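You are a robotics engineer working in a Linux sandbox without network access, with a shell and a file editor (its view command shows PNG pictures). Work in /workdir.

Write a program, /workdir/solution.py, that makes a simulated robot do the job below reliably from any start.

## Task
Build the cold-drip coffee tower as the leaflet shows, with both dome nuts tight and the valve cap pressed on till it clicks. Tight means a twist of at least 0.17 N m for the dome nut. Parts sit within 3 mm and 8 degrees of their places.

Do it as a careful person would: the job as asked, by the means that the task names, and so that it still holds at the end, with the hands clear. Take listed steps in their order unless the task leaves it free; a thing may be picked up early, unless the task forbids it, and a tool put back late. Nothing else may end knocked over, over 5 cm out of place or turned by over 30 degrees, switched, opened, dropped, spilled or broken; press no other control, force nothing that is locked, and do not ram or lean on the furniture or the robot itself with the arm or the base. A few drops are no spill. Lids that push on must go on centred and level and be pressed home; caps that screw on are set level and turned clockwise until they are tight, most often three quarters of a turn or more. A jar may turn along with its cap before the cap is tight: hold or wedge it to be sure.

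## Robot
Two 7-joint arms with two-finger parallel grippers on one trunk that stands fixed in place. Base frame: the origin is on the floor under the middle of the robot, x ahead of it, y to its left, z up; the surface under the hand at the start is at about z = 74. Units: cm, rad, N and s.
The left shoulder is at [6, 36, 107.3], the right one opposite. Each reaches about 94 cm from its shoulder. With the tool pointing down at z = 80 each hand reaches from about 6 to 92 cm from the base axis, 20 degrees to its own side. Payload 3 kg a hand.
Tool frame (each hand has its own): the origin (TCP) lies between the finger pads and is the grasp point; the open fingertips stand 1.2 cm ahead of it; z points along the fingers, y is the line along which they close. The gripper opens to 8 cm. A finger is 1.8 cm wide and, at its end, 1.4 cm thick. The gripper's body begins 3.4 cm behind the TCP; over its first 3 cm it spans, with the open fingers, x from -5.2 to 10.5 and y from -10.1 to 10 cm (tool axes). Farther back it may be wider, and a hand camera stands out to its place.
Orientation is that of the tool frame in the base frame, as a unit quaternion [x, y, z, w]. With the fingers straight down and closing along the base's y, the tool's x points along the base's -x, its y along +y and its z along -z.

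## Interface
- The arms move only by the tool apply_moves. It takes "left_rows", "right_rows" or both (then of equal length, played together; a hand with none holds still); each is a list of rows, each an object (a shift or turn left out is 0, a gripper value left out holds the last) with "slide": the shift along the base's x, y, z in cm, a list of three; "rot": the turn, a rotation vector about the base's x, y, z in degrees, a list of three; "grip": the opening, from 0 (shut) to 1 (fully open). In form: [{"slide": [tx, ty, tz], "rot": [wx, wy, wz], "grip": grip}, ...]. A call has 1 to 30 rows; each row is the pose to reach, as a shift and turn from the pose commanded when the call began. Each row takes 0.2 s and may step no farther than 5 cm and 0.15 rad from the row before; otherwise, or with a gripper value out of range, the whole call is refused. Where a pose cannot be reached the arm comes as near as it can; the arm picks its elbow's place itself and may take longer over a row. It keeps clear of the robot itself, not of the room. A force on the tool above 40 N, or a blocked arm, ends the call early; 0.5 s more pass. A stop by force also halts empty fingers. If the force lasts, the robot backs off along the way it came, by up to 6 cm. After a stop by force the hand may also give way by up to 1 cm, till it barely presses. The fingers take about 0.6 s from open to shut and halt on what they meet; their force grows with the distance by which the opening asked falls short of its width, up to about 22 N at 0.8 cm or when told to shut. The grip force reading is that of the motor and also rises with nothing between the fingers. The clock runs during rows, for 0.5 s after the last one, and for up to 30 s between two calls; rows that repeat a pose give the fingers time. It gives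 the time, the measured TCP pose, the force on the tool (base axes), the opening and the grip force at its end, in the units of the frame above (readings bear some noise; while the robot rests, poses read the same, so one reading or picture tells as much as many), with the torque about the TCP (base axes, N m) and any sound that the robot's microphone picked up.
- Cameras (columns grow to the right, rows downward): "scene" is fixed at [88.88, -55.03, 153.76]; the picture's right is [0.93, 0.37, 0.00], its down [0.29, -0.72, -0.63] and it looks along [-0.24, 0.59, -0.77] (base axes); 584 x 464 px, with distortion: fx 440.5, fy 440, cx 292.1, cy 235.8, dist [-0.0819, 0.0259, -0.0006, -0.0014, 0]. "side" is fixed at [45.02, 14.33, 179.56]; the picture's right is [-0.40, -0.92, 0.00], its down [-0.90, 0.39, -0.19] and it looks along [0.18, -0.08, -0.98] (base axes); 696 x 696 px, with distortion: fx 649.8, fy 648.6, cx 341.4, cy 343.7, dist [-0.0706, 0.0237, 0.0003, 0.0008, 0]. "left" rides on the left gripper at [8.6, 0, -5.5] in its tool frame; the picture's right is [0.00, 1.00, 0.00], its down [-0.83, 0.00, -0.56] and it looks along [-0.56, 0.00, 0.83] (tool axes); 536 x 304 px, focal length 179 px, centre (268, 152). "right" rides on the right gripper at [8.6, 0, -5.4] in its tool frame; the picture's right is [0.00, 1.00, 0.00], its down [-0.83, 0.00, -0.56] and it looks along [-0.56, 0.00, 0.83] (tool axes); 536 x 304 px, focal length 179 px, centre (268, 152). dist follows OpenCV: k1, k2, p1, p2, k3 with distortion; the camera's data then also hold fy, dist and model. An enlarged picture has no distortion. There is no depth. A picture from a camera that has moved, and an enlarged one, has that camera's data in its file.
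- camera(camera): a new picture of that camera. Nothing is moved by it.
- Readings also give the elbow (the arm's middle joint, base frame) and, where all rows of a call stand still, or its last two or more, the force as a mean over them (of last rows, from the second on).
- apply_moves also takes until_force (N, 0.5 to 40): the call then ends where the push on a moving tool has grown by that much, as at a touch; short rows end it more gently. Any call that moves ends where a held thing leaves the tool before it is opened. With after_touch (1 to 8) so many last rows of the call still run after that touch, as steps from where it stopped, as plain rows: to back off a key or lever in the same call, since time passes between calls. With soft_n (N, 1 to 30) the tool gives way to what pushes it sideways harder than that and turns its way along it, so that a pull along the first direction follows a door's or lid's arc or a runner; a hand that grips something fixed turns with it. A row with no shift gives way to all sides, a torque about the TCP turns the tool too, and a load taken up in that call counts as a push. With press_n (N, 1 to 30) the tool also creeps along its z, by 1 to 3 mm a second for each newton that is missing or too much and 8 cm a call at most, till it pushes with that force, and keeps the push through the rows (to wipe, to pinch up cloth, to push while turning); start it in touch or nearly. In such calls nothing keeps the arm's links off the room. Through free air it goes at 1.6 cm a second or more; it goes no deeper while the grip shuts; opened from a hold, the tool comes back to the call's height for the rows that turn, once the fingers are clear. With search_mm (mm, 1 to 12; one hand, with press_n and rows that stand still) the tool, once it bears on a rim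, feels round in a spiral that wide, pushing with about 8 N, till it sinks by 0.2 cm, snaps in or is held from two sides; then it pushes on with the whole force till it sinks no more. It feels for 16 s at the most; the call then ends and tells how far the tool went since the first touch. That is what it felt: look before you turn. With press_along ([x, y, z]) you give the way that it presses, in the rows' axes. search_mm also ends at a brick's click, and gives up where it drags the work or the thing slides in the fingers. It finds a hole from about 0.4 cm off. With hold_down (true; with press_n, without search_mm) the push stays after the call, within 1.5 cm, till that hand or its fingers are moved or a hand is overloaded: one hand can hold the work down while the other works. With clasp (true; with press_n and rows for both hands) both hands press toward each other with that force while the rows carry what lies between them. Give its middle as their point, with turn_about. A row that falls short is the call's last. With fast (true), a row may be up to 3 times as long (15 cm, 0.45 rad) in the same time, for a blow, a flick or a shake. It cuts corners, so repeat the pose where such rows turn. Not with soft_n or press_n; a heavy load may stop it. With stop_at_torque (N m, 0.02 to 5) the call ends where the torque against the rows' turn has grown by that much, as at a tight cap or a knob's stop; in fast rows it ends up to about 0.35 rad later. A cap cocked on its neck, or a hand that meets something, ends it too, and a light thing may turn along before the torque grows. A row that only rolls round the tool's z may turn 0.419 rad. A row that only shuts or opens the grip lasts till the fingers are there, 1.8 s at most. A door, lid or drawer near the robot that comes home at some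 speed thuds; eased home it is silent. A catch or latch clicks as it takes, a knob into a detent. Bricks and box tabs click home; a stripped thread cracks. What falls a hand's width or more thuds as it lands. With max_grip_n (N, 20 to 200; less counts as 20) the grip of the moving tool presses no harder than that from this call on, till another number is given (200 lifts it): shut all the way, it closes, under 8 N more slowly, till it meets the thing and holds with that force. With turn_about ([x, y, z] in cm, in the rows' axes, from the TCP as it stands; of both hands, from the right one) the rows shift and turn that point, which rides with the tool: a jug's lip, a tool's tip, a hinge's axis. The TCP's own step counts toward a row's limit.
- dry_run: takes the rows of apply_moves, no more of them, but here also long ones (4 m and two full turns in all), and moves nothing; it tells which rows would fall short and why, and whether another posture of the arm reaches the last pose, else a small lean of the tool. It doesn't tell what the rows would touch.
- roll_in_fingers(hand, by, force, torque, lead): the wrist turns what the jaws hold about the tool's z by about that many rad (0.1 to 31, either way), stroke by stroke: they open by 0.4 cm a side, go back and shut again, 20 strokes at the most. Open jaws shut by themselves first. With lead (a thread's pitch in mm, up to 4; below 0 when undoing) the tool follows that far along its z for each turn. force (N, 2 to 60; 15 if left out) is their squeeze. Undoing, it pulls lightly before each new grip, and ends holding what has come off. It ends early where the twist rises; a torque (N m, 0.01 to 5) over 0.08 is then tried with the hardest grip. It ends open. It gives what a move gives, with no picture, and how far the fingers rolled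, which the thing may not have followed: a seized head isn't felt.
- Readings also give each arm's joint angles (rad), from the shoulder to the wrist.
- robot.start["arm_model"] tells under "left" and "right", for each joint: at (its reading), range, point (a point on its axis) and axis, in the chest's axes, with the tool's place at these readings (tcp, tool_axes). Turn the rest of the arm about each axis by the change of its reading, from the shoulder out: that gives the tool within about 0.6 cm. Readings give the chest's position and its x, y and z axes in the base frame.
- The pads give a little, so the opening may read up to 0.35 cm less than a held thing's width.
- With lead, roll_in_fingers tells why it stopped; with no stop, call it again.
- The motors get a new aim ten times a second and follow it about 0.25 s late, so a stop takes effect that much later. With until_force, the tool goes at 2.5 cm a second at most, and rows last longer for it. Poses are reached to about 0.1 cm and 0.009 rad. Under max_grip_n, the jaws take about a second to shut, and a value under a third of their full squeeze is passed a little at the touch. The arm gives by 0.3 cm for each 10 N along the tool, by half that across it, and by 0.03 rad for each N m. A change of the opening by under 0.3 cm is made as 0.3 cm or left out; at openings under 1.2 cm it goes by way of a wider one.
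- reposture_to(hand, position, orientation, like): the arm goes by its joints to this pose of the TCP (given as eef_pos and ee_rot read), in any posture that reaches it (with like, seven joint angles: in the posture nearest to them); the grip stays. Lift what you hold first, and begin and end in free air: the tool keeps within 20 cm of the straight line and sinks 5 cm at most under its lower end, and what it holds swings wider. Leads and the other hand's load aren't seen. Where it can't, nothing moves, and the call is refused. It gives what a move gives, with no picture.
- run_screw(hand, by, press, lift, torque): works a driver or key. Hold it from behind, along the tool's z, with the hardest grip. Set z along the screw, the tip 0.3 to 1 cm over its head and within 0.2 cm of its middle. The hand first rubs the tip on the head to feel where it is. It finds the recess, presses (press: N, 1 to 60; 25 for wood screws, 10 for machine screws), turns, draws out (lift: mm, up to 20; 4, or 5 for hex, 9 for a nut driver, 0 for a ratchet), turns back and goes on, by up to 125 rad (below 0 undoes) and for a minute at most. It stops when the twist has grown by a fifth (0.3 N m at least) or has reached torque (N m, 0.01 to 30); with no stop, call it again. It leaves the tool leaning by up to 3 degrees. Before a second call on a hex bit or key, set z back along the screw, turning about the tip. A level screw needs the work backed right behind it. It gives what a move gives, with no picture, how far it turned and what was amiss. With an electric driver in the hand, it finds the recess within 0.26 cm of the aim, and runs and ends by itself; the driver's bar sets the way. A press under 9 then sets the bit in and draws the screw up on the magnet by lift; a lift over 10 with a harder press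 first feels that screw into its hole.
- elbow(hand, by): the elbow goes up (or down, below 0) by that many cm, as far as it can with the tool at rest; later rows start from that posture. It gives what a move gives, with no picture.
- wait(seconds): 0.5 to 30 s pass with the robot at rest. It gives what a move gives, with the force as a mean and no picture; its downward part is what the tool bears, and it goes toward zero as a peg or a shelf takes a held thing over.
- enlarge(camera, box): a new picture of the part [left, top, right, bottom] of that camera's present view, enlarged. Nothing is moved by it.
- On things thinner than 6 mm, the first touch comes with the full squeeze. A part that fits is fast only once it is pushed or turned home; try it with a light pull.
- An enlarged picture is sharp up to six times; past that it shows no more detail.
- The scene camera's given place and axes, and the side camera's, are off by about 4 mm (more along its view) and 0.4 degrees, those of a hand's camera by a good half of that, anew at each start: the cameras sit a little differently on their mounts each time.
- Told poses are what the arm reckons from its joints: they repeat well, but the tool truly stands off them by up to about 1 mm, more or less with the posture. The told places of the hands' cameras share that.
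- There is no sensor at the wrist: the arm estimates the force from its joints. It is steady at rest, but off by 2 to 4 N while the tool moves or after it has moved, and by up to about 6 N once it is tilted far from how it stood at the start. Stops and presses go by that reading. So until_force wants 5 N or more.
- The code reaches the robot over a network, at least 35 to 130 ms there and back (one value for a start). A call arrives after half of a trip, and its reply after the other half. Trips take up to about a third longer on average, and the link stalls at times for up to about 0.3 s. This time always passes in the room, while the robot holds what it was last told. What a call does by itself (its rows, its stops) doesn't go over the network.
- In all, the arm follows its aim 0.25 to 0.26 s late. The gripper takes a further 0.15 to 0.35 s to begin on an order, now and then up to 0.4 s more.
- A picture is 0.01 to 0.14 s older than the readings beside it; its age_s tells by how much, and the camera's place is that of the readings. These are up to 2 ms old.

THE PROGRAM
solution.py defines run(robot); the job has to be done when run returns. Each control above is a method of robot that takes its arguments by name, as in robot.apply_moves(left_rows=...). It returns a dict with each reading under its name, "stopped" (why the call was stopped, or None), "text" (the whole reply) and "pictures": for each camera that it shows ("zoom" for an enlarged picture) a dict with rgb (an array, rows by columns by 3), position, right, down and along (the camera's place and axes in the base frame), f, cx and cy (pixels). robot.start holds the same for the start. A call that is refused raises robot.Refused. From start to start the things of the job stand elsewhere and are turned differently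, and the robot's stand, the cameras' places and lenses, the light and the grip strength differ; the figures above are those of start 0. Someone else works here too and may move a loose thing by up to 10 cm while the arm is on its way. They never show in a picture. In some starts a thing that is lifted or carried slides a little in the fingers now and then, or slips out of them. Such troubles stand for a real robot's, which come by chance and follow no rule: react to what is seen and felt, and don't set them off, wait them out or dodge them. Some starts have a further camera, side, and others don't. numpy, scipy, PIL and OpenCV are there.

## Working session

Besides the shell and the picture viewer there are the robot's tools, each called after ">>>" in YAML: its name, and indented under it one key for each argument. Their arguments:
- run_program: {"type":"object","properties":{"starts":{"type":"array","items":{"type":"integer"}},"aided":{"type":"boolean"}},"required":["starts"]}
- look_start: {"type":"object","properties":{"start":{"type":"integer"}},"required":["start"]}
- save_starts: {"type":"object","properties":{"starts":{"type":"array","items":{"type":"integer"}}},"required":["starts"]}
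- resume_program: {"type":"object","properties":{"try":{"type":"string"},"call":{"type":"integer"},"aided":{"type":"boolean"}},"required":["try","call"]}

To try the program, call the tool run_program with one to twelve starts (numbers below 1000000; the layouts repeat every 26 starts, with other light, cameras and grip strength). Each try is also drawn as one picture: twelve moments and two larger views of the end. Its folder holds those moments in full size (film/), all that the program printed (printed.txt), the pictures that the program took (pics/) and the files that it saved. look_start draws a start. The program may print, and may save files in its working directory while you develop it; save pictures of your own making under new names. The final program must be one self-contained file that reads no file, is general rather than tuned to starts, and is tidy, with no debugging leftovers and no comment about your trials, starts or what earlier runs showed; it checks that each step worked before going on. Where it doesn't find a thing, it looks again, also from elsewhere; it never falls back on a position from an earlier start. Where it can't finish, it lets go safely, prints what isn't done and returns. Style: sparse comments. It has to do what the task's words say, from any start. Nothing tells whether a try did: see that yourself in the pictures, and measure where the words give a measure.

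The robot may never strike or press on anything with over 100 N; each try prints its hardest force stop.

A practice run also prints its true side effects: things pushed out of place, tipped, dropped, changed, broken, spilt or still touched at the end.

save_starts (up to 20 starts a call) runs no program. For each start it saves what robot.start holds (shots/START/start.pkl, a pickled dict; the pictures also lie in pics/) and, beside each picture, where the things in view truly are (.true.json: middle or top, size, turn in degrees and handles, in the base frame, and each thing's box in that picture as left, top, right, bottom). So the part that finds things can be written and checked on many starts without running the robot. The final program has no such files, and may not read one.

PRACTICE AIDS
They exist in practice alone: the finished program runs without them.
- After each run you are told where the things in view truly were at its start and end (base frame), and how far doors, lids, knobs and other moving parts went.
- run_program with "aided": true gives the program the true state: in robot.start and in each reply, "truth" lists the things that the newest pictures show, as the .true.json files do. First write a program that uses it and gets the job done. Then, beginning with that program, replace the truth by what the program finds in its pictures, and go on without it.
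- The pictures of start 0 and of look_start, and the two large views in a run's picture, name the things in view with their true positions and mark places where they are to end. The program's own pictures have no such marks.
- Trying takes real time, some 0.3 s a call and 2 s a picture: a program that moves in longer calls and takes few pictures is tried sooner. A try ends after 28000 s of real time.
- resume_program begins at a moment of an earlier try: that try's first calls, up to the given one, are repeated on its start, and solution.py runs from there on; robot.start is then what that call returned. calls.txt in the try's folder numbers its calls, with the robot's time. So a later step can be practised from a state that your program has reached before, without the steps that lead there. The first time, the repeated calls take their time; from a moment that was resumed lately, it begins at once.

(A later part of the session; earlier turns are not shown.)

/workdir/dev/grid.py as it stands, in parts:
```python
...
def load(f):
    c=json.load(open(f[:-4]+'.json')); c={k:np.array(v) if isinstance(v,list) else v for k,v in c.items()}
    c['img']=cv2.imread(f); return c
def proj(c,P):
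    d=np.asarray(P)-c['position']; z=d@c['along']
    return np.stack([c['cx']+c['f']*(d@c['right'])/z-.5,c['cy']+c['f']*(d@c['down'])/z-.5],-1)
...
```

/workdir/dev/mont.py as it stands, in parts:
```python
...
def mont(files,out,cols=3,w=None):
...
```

>>> run_program:
  starts: [1,3,6,10,15,16]
  aided: true

```text
start 1: the program ran to its end; ended at 44 s after 72 calls; force stops 0; side effects: none; picture: runs/008_start1/film.png
truly, at the start (base frame, cm): tower base middle [77.3, -3.5, 76.1], turned -85.0 degrees; lower post middle [85.2, -18.8, 81.8], turned -89.0 degrees; upper post middle [85.4, -28.0, 81.1], turned -89.0 degrees; tower shelf middle [60.6, -16.0, 74.6], turned 17.0 degrees; lower post middle [85.3, -23.4, 81.8], turned -89.0 degrees; upper post middle [85.4, -32.6, 81.1], turned -89.0 degrees; tower shelf middle [71.9, -32.8, 75.9], turned -79.0 degrees; coffee flask middle [58.6, 6.8, 77.9], turned -35.0 degrees; flask funnel middle [50.3, -0.5, 74.8], turned -178.0 degrees; brew glass middle [86.2, 17.0, 76.9], turned -114.0 degrees; water tank middle [68.6, 26.6, 78.8], turned -165.0 degrees; filter disc middle [62.2, -2.1, 76.2], turned -121.0 degrees; drip sieve middle [68.6, 11.9, 74.7], turned -96.0 degrees; valve needle middle [85.5, -37.3, 79.8], turned -89.0 degrees; tank lid middle [58.7, 24.7, 74.8], turned 55.0 degrees; dome nut middle [55.5, -6.1, 74.9], turned 92.0 degrees
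truly, at the end (base frame, cm): tower base middle [77.3, -3.5, 76.1], turned -85.0 degrees; lower post middle [85.2, -18.8, 81.8], turned -89.0 degrees; upper post middle [85.4, -28.0, 81.1], turned -89.0 degrees; tower shelf middle [60.6, -16.0, 74.6], turned 17.0 degrees; lower post middle [85.3, -23.4, 81.8], turned -89.0 degrees; upper post middle [85.4, -32.6, 81.1], turned -89.0 degrees; tower shelf middle [71.9, -32.8, 75.9], turned -79.0 degrees; coffee flask middle [58.6, 6.8, 77.9], turned -35.0 degrees; flask funnel middle [50.3, -0.5, 74.8], turned -178.0 degrees; brew glass middle [86.2, 17.0, 76.9], turned -114.0 degrees; water tank middle [68.6, 26.6, 78.8], turned -165.0 degrees; filter disc middle [62.2, -2.1, 76.2], turned -121.0 degrees; drip sieve middle [68.6, 11.9, 74.7], turned -96.0 degrees; valve needle middle [85.5, -37.3, 79.8], turned -89.0 degrees; tank lid middle [58.7, 24.7, 74.8], turned 55.0 degrees; dome nut middle [55.5, -6.1, 74.9], turned 92.0 degrees
pos: [44.06, 46.02, 112.0]
left_ee_rot: [-0.003, 1.0, 0.002, 0.001]
left_wrist_force: [1.3, 0.8, 0.6]
left_torque: [-0.3, 0.09, 0.18]
left_gripper_width: 8.0
left_finger_force: 0.0
left_joint angles: [0.239, -0.565, -0.426, 2.445, -0.241, 1.227, -0.04]
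left_elbow: [-3.5, 41.82, 138.0]
right_eef_pos: [49.98, -35.01, 110.01]
right_ee_rot: [-0.002, 1.0, -0.001, 0.002]
right_wrist_force: [-0.4, -0.4, 0.8]
right_torque: [0.03, -0.01, 0.03]
right_gripper_width: 8.0
right_finger_force: 0.0
right_joint angles: [0.016, -0.349, 0.007, 2.367, 0.0, 1.121, 0.019]
right_elbow: [2.91, -36.01, 139.81]
chest position: [-0.0, -0.02, 107.3]
chest axes: [[1.0, -0.0002, 0.0], [0.0002, 1.0, 0.0], [0.0, 0.0, 1.0]] 0.6119287014007568

start 3: the program ran to its end; ended at 51 s after 72 calls; force stops 0; side effects: none; picture: runs/008_start3/film.png
truly, at the start (base frame, cm): tower base middle [56.8, -3.0, 76.1], turned -90.0 degrees; lower post middle [74.7, -24.6, 81.8], turned -92.0 degrees; upper post middle [74.4, -33.8, 81.1], turned -92.0 degrees; tower shelf middle [52.7, -31.7, 76.0], turned -77.0 degrees; lower post middle [74.6, -29.2, 81.8], turned -92.0 degrees; upper post middle [74.2, -38.4, 81.1], turned -92.0 degrees; tower shelf middle [61.5, -29.6, 76.0], turned -77.0 degrees; coffee flask middle [54.8, 13.9, 77.9], turned -160.0 degrees; flask funnel middle [45.6, 18.0, 74.8], turned -51.0 degrees; brew glass middle [69.3, -5.7, 78.2], turned -16.0 degrees; water tank middle [77.7, -6.5, 78.8], turned 19.0 degrees; filter disc middle [43.9, -21.8, 76.2], turned 171.0 degrees; drip sieve middle [55.7, 28.2, 74.7], turned -50.0 degrees; valve needle middle [74.0, -43.1, 79.8], turned -92.0 degrees; tank lid middle [44.3, -5.7, 74.8], turned -129.0 degrees; dome nut middle [53.0, -15.9, 74.9], turned 48.0 degrees
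truly, at the end (base frame, cm): tower base middle [56.8, -3.0, 76.1], turned -90.0 degrees; lower post middle [74.7, -24.6, 81.8], turned -92.0 degrees; upper post middle [74.4, -33.8, 81.1], turned -92.0 degrees; tower shelf middle [52.7, -31.7, 76.0], turned -77.0 degrees; lower post middle [74.6, -29.2, 81.8], turned -92.0 degrees; upper post middle [74.2, -38.4, 81.1], turned -92.0 degrees; tower shelf middle [61.5, -29.6, 76.0], turned -77.0 degrees; coffee flask middle [54.8, 13.9, 77.9], turned -160.0 degrees; flask funnel middle [45.6, 18.0, 74.8], turned -51.0 degrees; brew glass middle [69.3, -5.7, 78.2], turned -16.0 degrees; water tank middle [77.7, -6.5, 78.8], turned 19.0 degrees; filter disc middle [43.9, -21.8, 76.2], turned 171.0 degrees; drip sieve middle [55.7, 28.2, 74.7], turned -50.0 degrees; valve needle middle [74.0, -43.1, 79.8], turned -92.0 degrees; tank lid middle [44.3, -5.7, 74.8], turned -129.0 degrees; dome nut middle [53.0, -15.9, 74.9], turned 48.0 degrees
pos: [43.96, 46.02, 111.95]
left_ee_rot: [0.003, 1.0, 0.002, 0.002]
left_wrist_force: [-0.8, -0.7, -1.2]
left_torque: [0.0, -0.09, -0.15]
left_gripper_width: 8.0
left_finger_force: 0.1
left_joint angles: [0.122, -0.546, -0.326, 2.454, -0.182, 1.213, -0.101]
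left_elbow: [-3.41, 39.8, 138.42]
right_eef_pos: [50.03, -35.09, 110.04]
right_ee_rot: [-0.001, 1.0, -0.002, 0.002]
right_wrist_force: [1.7, 1.3, 1.1]
right_torque: [-0.07, 0.12, -0.07]
right_gripper_width: 8.0
right_finger_force: 0.1
right_joint angles: [0.005, -0.349, 0.016, 2.367, 0.002, 1.121, 0.016]
right_elbow: [2.91, -35.9, 139.81]
chest position: [-0.01, -0.0, 107.32]
chest axes: [[1.0, 0.0, 0.0], [0.0, 1.0, 0.0], [0.0, 0.0, 1.0]] 0.6984946727752686

start 6: the program ran to its end; ended at 45 s after 72 calls; force stops 0; side effects: none; picture: runs/008_start6/film.png
truly, at the start (base frame, cm): tower base middle [73.4, -2.7, 76.1], turned 57.0 degrees; lower post middle [76.2, -18.1, 81.8], turned -86.0 degrees; upper post middle [76.8, -27.3, 81.1], turned -86.0 degrees; tower shelf middle [56.4, -30.5, 76.0], turned -94.0 degrees; lower post middle [76.5, -22.7, 81.8], turned -86.0 degrees; upper post middle [77.1, -31.9, 81.1], turned -86.0 degrees; tower shelf middle [65.4, -31.0, 76.0], turned -94.0 degrees; coffee flask middle [58.5, 29.0, 77.9], turned 66.0 degrees; flask funnel middle [49.1, 26.5, 74.8], turned 165.0 degrees; brew glass middle [70.3, 33.9, 78.2], turned -127.0 degrees; water tank middle [88.1, 17.5, 76.9], turned -93.0 degrees; filter disc middle [58.2, -13.6, 76.2], turned 145.0 degrees; drip sieve middle [66.1, 13.5, 74.7], turned -8.0 degrees; valve needle middle [77.5, -36.6, 79.8], turned -86.0 degrees; tank lid middle [56.2, 17.5, 74.8], turned -90.0 degrees; dome nut middle [47.0, -1.4, 74.9], turned -84.0 degrees
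truly, at the end (base frame, cm): tower base middle [73.4, -2.7, 76.1], turned 57.0 degrees; lower post middle [76.2, -18.1, 81.8], turned -86.0 degrees; upper post middle [76.8, -27.3, 81.1], turned -86.0 degrees; tower shelf middle [56.4, -30.5, 76.0], turned -94.0 degrees; lower post middle [76.5, -22.7, 81.8], turned -86.0 degrees; upper post middle [77.1, -31.9, 81.1], turned -86.0 degrees; tower shelf middle [65.4, -31.0, 76.0], turned -94.0 degrees; coffee flask middle [58.5, 29.0, 77.9], turned 66.0 degrees; flask funnel middle [49.1, 26.5, 74.8], turned 165.0 degrees; brew glass middle [70.3, 33.9, 78.2], turned -127.0 degrees; water tank middle [88.1, 17.5, 76.9], turned -93.0 degrees; filter disc middle [58.2, -13.6, 76.2], turned 145.0 degrees; drip sieve middle [66.1, 13.5, 74.7], turned -8.0 degrees; valve needle middle [77.5, -36.6, 79.8], turned -86.0 degrees; tank lid middle [56.2, 17.5, 74.8], turned -90.0 degrees; dome nut middle [47.0, -1.4, 74.9], turned -84.0 degrees
s: [43.96, 45.93, 111.98]
left_ee_rot: [0.002, 1.0, -0.002, 0.0]
left_wrist_force: [-0.8, 0.7, -1.2]
left_torque: [-0.16, -0.17, 0.04]
left_gripper_width: 8.0
left_finger_force: 0.1
left_joint angles: [0.127, -0.545, -0.333, 2.45, -0.178, 1.218, -0.101]
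left_elbow: [-3.29, 39.88, 138.4]
right_eef_pos: [50.01, -35.05, 110.01]
right_ee_rot: [-0.002, 1.0, -0.001, 0.002]
right_wrist_force: [0.3, 1.8, -2.9]
right_torque: [-0.14, 0.19, 0.0]
right_gripper_width: 8.0
right_finger_force: 0.0
right_joint angles: [0.017, -0.349, 0.005, 2.367, 0.0, 1.121, 0.019]
right_elbow: [2.89, -35.98, 139.81]
chest position: [0.01, 0.01, 107.31]
chest axes: [[1.0, -0.0001, 0.0], [0.0001, 1.0, 0.0], [0.0, 0.0, 1.0]] 0.7903416156768799

start 10: the program ran to its end; ended at 51 s after 72 calls; force stops 0; side effects: none; picture: runs/008_start10/film.png
truly, at the start (base frame, cm): tower base middle [63.4, -3.1, 76.1], turned 22.0 degrees; lower post middle [75.4, -18.8, 81.8], turned -90.0 degrees; upper post middle [75.4, -28.0, 81.1], turned -90.0 degrees; tower shelf middle [53.7, -47.3, 74.6], turned -8.0 degrees; lower post middle [75.4, -23.4, 81.8], turned -90.0 degrees; upper post middle [75.4, -32.6, 81.1], turned -90.0 degrees; tower shelf middle [65.4, -30.7, 76.0], turned -90.0 degrees; coffee flask middle [67.0, 26.6, 77.9], turned -17.0 degrees; flask funnel middle [54.8, 25.3, 74.8], turned 146.0 degrees; brew glass middle [81.2, 27.6, 76.6], turned -1.0 degrees; water tank middle [81.5, 7.2, 79.6], turned -87.0 degrees; filter disc middle [54.9, -20.8, 76.2], turned -173.0 degrees; drip sieve middle [47.6, -13.1, 74.7], turned -17.0 degrees; valve needle middle [75.4, -37.3, 79.8], turned -90.0 degrees; tank lid middle [56.0, 15.3, 74.8], turned 128.0 degrees; dome nut middle [48.1, 3.7, 74.9], turned -78.0 degrees
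truly, at the end (base frame, cm): tower base middle [63.4, -3.1, 76.1], turned 22.0 degrees; lower post middle [75.4, -18.8, 81.8], turned -90.0 degrees; upper post middle [75.4, -28.0, 81.1], turned -90.0 degrees; tower shelf middle [53.7, -47.3, 74.6], turned -8.0 degrees; lower post middle [75.4, -23.4, 81.8], turned -90.0 degrees; upper post middle [75.4, -32.6, 81.1], turned -90.0 degrees; tower shelf middle [65.4, -30.7, 76.0], turned -90.0 degrees; coffee flask middle [67.0, 26.6, 77.9], turned -17.0 degrees; flask funnel middle [54.8, 25.3, 74.8], turned 146.0 degrees; brew glass middle [81.2, 27.6, 76.6], turned -1.0 degrees; water tank middle [81.5, 7.2, 79.6], turned -87.0 degrees; filter disc middle [54.9, -20.8, 76.2], turned -173.0 degrees; drip sieve middle [47.6, -13.1, 74.7], turned -17.0 degrees; valve needle middle [75.4, -37.3, 79.8], turned -90.0 degrees; tank lid middle [56.0, 15.3, 74.8], turned 128.0 degrees; dome nut middle [48.1, 3.7, 74.9], turned -78.0 degrees
_eef_pos: [44.01, 46.01, 112.02]
left_ee_rot: [0.0, 1.0, 0.0, 0.0]
left_wrist_force: [-1.8, -2.0, -0.6]
left_torque: [0.47, 0.03, -0.01]
left_gripper_width: 8.01
left_finger_force: 0.1
left_joint angles: [0.197, -0.557, -0.393, 2.445, -0.216, 1.225, -0.066]
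left_elbow: [-3.4, 41.1, 138.19]
right_eef_pos: [50.0, -35.01, 109.99]
right_ee_rot: [-0.001, 1.0, 0.0, 0.003]
right_wrist_force: [-0.8, 1.3, 1.4]
right_torque: [-0.1, 0.15, -0.19]
right_gripper_width: 8.01
right_finger_force: 0.0
right_joint angles: [0.023, -0.349, 0.0, 2.368, 0.0, 1.119, 0.021]
right_elbow: [2.91, -36.11, 139.79]
chest position: [-0.01, -0.0, 107.29]
chest axes: [[1.0, -0.0001, 0.0], [0.0001, 1.0, 0.0], [0.0, 0.0, 1.0]] 0.5686755180358887

start 15: the program ran to its end; ended at 46 s after 72 calls; force stops 0; side effects: none; picture: runs/008_start15/film.png
truly, at the start (base frame, cm): tower base middle [47.1, -3.7, 76.1], turned -77.0 degrees; lower post middle [74.3, -25.9, 81.8], turned -88.0 degrees; upper post middle [74.6, -35.1, 81.1], turned -88.0 degrees; tower shelf middle [48.1, -49.5, 74.6], turned 27.0 degrees; lower post middle [74.5, -30.5, 81.8], turned -88.0 degrees; upper post middle [74.7, -39.7, 81.1], turned -88.0 degrees; tower shelf middle [57.5, -32.4, 75.9], turned -5.0 degrees; coffee flask middle [60.1, 12.3, 77.9], turned 19.0 degrees; flask funnel middle [59.5, 21.2, 74.8], turned -141.0 degrees; brew glass middle [73.4, 26.1, 78.2], turned 103.0 degrees; water tank middle [65.6, -6.4, 78.8], turned -130.0 degrees; filter disc middle [60.9, -18.4, 76.2], turned -158.0 degrees; drip sieve middle [77.5, -12.8, 74.7], turned 128.0 degrees; valve needle middle [74.9, -44.4, 79.8], turned -88.0 degrees; tank lid middle [49.5, 22.9, 74.8], turned 148.0 degrees; dome nut middle [50.3, -18.4, 74.9], turned -68.0 degrees
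truly, at the end (base frame, cm): tower base middle [47.1, -3.7, 76.1], turned -77.0 degrees; lower post middle [74.3, -25.9, 81.8], turned -88.0 degrees; upper post middle [74.6, -35.1, 81.1], turned -88.0 degrees; tower shelf middle [48.1, -49.5, 74.6], turned 27.0 degrees; lower post middle [74.5, -30.5, 81.8], turned -88.0 degrees; upper post middle [74.7, -39.7, 81.1], turned -88.0 degrees; tower shelf middle [57.5, -32.4, 75.9], turned -5.0 degrees; coffee flask middle [60.1, 12.3, 77.9], turned 19.0 degrees; flask funnel middle [59.5, 21.2, 74.8], turned -141.0 degrees; brew glass middle [73.4, 26.1, 78.2], turned 103.0 degrees; water tank middle [65.6, -6.4, 78.8], turned -130.0 degrees; filter disc middle [60.9, -18.4, 76.2], turned -158.0 degrees; drip sieve middle [77.5, -12.8, 74.7], turned 128.0 degrees; valve needle middle [74.9, -44.4, 79.8], turned -88.0 degrees; tank lid middle [49.5, 22.9, 74.8], turned 148.0 degrees; dome nut middle [50.3, -18.4, 74.9], turned -68.0 degrees
 [44.1, 46.07, 112.05]
left_ee_rot: [-0.001, 1.0, 0.001, 0.001]
left_wrist_force: [-0.5, -2.3, -0.2]
left_torque: [0.37, -0.05, -0.15]
left_gripper_width: 7.99
left_finger_force: 0.1
left_joint angles: [0.007, -0.525, -0.23, 2.449, -0.124, 1.208, -0.147]
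left_elbow: [-2.91, 37.9, 138.7]
right_eef_pos: [49.99, -35.05, 110.02]
right_ee_rot: [0.0, 1.0, 0.0, 0.0]
right_wrist_force: [1.2, 0.4, -2.3]
right_torque: [-0.04, 0.15, -0.16]
right_gripper_width: 7.99
right_finger_force: 0.1
right_joint angles: [0.005, -0.347, 0.016, 2.365, 0.007, 1.126, 0.016]
right_elbow: [3.0, -35.93, 139.8]
chest position: [0.0, 0.01, 107.3]
chest axes: [[1.0, -0.0001, -0.0001], [0.0001, 1.0, 0.0], [0.0001, 0.0, 1.0]] 0.6890549659729004

start 16: the program ran to its end; ended at 55 s after 72 calls; force stops 0; side effects: none; picture: runs/008_start16/film.png
truly, at the start (base frame, cm): tower base middle [64.5, 15.2, 76.1], turned 90.0 degrees; lower post middle [75.5, -2.8, 81.8], turned -83.0 degrees; upper post middle [76.6, -11.9, 81.1], turned -83.0 degrees; tower shelf middle [51.3, -16.6, 75.7], turned -143.0 degrees; lower post middle [76.1, -7.3, 81.8], turned -83.0 degrees; upper post middle [77.2, -16.5, 81.1], turned -83.0 degrees; tower shelf middle [63.7, -21.0, 76.0], turned -89.0 degrees; coffee flask middle [52.5, 37.0, 77.9], turned -33.0 degrees; flask funnel middle [62.6, 36.2, 74.8], turned -91.0 degrees; brew glass middle [85.3, 47.6, 76.5], turned 106.0 degrees; water tank middle [54.4, 9.7, 78.8], turned -78.0 degrees; filter disc middle [48.2, -0.4, 76.2], turned 155.0 degrees; drip sieve middle [78.3, 7.1, 74.7], turned 34.0 degrees; valve needle middle [77.8, -21.1, 79.8], turned -83.0 degrees; tank lid middle [47.0, 26.7, 74.8], turned 76.0 degrees; dome nut middle [58.5, 0.5, 74.9], turned 164.0 degrees
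truly, at the end (base frame, cm): tower base middle [64.5, 15.2, 76.1], turned 90.0 degrees; lower post middle [75.5, -2.8, 81.8], turned -83.0 degrees; upper post middle [76.6, -11.9, 81.1], turned -83.0 degrees; tower shelf middle [51.3, -16.6, 75.7], turned -143.0 degrees; lower post middle [76.1, -7.3, 81.8], turned -83.0 degrees; upper post middle [77.2, -16.5, 81.1], turned -83.0 degrees; tower shelf middle [63.7, -21.0, 76.0], turned -89.0 degrees; coffee flask middle [52.5, 37.0, 77.9], turned -33.0 degrees; flask funnel middle [62.6, 36.2, 74.8], turned -91.0 degrees; brew glass middle [85.3, 47.6, 76.5], turned 106.0 degrees; water tank middle [54.4, 9.7, 78.8], turned -78.0 degrees; filter disc middle [48.2, -0.4, 76.2], turned 155.0 degrees; drip sieve middle [78.3, 7.1, 74.7], turned 34.0 degrees; valve needle middle [77.8, -21.1, 79.8], turned -83.0 degrees; tank lid middle [47.0, 26.7, 74.8], turned 76.0 degrees; dome nut middle [58.5, 0.5, 74.9], turned 164.0 degrees
os: [43.98, 45.96, 112.0]
left_ee_rot: [0.0, 1.0, -0.003, -0.003]
left_wrist_force: [1.4, 0.3, 0.4]
left_torque: [0.05, 0.05, 0.02]
left_gripper_width: 8.0
left_finger_force: 0.0
left_joint angles: [-0.112, -0.513, -0.127, 2.449, -0.063, 1.211, -0.201]
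left_elbow: [-2.5, 36.09, 138.81]
right_eef_pos: [49.98, -34.89, 110.01]
right_ee_rot: [0.0, 1.0, -0.002, 0.001]
right_wrist_force: [-0.1, -0.6, 0.8]
right_torque: [0.24, -0.01, -0.09]
right_gripper_width: 8.0
right_finger_force: 0.0
right_joint angles: [0.012, -0.349, 0.012, 2.367, 0.0, 1.122, 0.024]
right_elbow: [2.99, -35.92, 139.78]
chest position: [-0.02, 0.01, 107.31]
chest axes: [[1.0, 0.0, 0.0001], [0.0, 1.0, 0.0], [-0.0001, 0.0, 1.0]] 0.8707225322723389
```

```bash
cd /workdir; ls runs; ls runs/008*
```

```text
002_start0
003_start0
004_start0
005_start3
006_start0
007_start2
008_start1
008_start10
008_start15
008_start16
008_start3
008_start6
runs/008_start1:
calls.txt
data.pkl
film
film.png
pics
printed.txt
solution.py

runs/008_start10:
calls.txt
data.pkl
film
film.png
pics
printed.txt
solution.py

runs/008_start15:
calls.txt
data.pkl
film
film.png
pics
printed.txt
solution.py

runs/008_start16:
calls.txt
data.pkl
film
film.png
pics
printed.txt
solution.py

runs/008_start3:
calls.txt
data.pkl
film
film.png
pics
printed.txt
solution.py

runs/008_start6:
calls.txt
data.pkl
film
film.png
pics
printed.txt
solution.py
```

```bash
cd /workdir; python3 - <<'EOF'
import sys,pickle; sys.path.insert(0,'dev')
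from grid import *; from mont import mont
D=pickle.load(open('runs/008_start16/data.pkl','rb'))
ims=[]
xs=np.arange(105,30,-.17); ys=np.arange(62,-62,-.17)
P=np.stack(np.broadcast_arrays(xs[:,None],ys[None,:],74.),-1)
for k in range(3):
  for h in('left','right'):
    o=np.zeros(P.shape,np.uint8)
    for c in D['log']:
        if c['tag']=='survey%d'%k and c['hand']==h:
            m=proj(c,P).astype(np.float32); ok=(m[...,0]>0)&(m[...,0]<535)&(m[...,1]>0)&(m[...,1]<303)
            o[ok]=cv2.remap(c['rgb'][...,::-1],m[...,0],m[...,1],cv2.INTER_LINEAR)[ok]
    ims.append(o)
mont(ims,'v/a.png',2)
EOF
```

```text
(no output)
```

View /workdir/v/a.png

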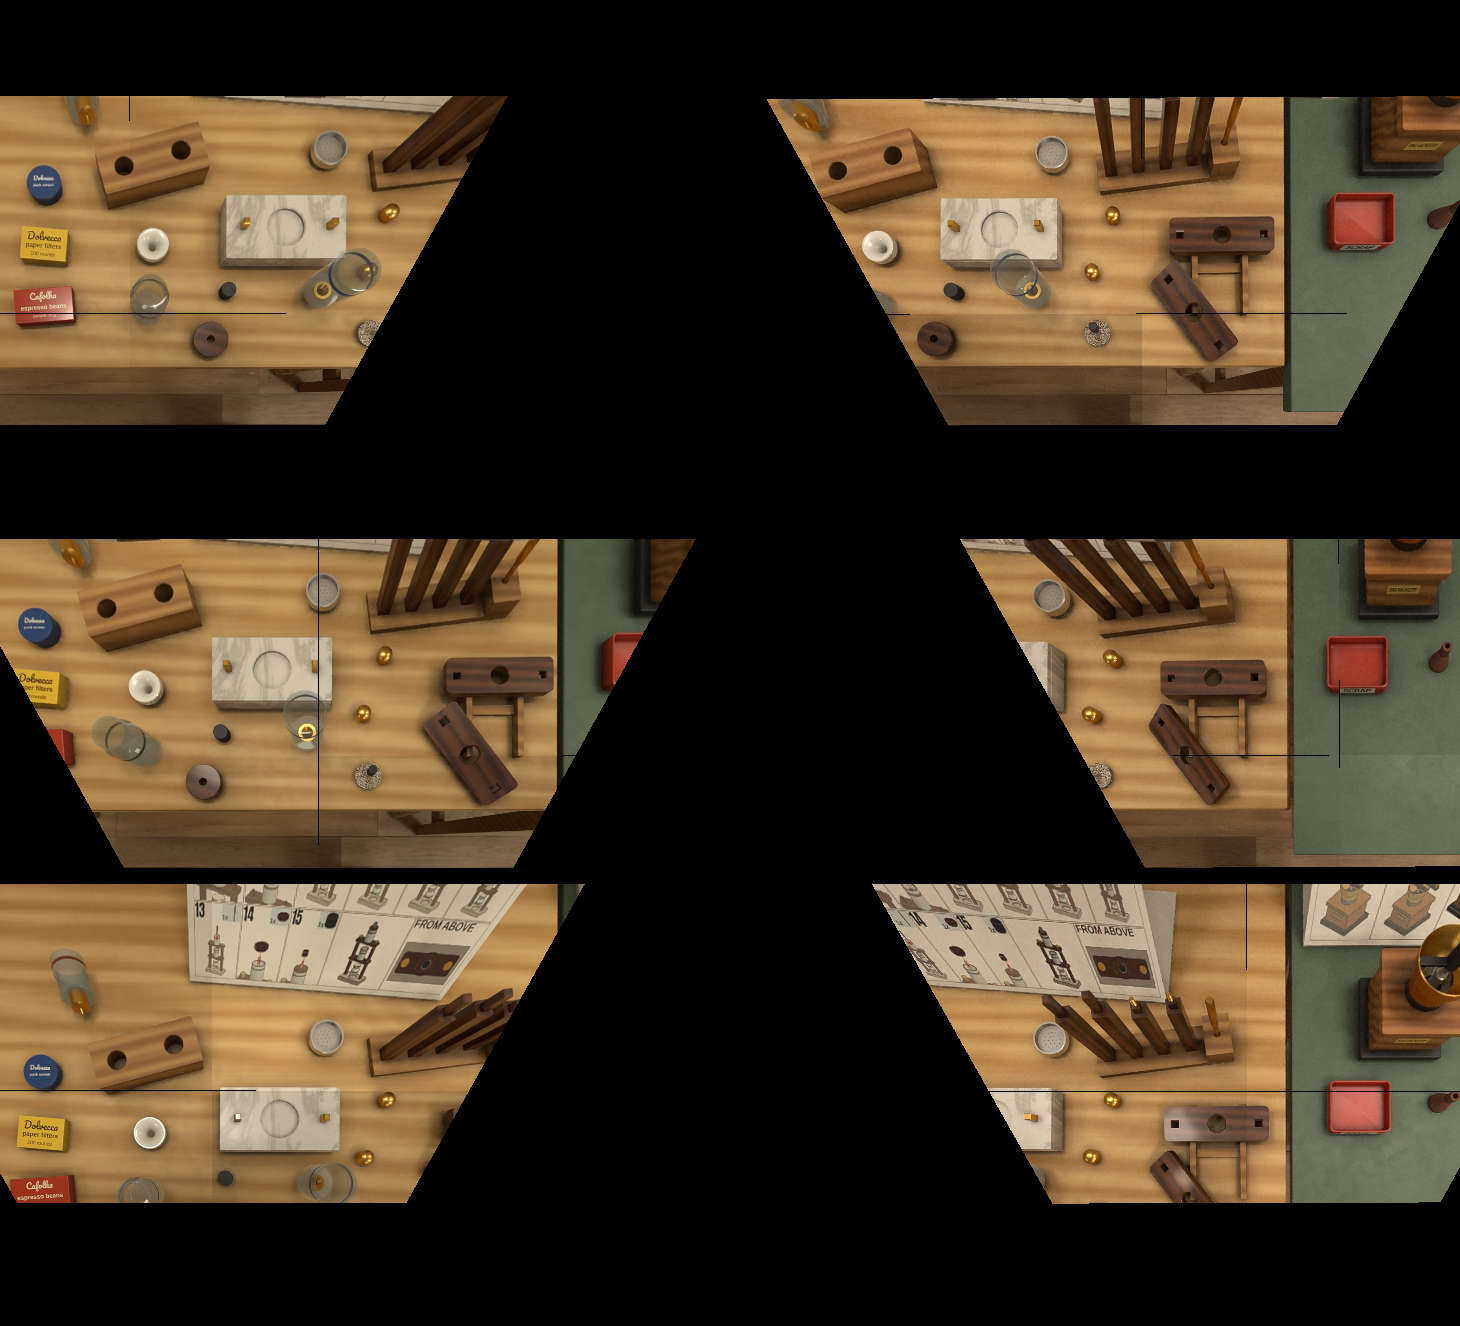

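```bash
cd /workdir; ls; ls dev runs shots; cat dev/base0.py
```

```text
dev
pics
runs
shots
solution.py
start0
v
dev:
base0.py
e1.py
e2.py
e3.py
e4.py
e5.py
e6.py
grid.py
mont.py

runs:
002_start0
003_start0
004_start0
005_start3
006_start0
007_start2
008_start1
008_start10
008_start15
008_start16
008_start3
008_start6

shots:
0
1
10
11
12
13
14
15
16
17
18
19
2
3
4
5
6
7
8
9
import numpy as np, time, pickle
from scipy.spatial.transform import Rotation as Rot
DOWN=np.diag([-1.,1,-1])
def rz(a): return Rot.from_euler('z',a,degrees=True).as_matrix()
def ry(a): return Rot.from_euler('y',a,degrees=True).as_matrix()
def rx(a): return Rot.from_euler('x',a,degrees=True).as_matrix()
CAM_P=np.array([8.6,0,-5.5]); CAM_A=np.array([-0.562,0,0.827])
class Bot:
    def __init__(s,robot):
        s.r=robot; s.st=dict(robot.start)
    def up(s,r):
        s.st.update({k:v for k,v in r.items()}); return r
    def pose(s,h): return np.array(s.st[h+'_eef_pos']),Rot.from_quat(s.st[h+'_ee_rot']).as_matrix()
    def move(s,h,p=None,R=None,grip=None,step=4.0,**kw):
        p0,R0=s.pose(h)
        p=p0 if p is None else np.array(p,float); R=R0 if R is None else R
        d=p-p0; w=Rot.from_matrix(R@R0.T).as_rotvec()
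        n=max(1,int(np.ceil(max(np.linalg.norm(d)/step,np.linalg.norm(w)/0.14))))
        if n>30:
            s.move(h,p0+d/2,Rot.from_rotvec(w/2).as_matrix()@R0,grip,step,**kw); p0,R0=s.pose(h); d=p-p0; w=Rot.from_matrix(R@R0.T).as_rotvec(); n=30
        rows=[{'slide':list(map(float,d*(i+1)/n)),'rot':list(map(float,np.degrees(w)*(i+1)/n))} for i in range(n)]
        if grip is not None:
            for r in rows: r['grip']=grip
        r=s.up(s.r.apply_moves(**{h+'_rows':rows},**kw))
        if r['stopped']: print('STOP',r['stopped'])
        if r['stopped'] and not kw: raise RuntimeError('stop')
        return r
    def grip(s,h,g,**kw):
        return s.up(s.r.apply_moves(**{h+'_rows':[{'grip':g}]},**kw))
    def zoom(s,cam,pt,half):
        c=s.r.camera(camera=cam)['pictures'][cam]
        return s.zoomc(cam,c,pt,half)
    def zoomc(s,cam,c,pt,half):
        d=np.array(pt)-c['position']; z=d@c['along']
        u=c['cx']+c['f']*(d@c['right'])/z; v=c['cy']+c['f']*(d@c['down'])/z
        k=half*c['f']/z
        H,W=c['rgb'].shape[:2]
        return s.r.enlarge(camera=cam,box=[max(0,u-k),max(0,v-k),min(W,u+k),min(H,v+k)])['pictures']['zoom']
    def aim(s,h,pt,dist,yaw=0,pitch=0):
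        R=rz(yaw)@ry(-pitch)@DOWN
        p=np.array(pt)-R@CAM_A*dist-R@CAM_P
        return s.move(h,p,R)
```

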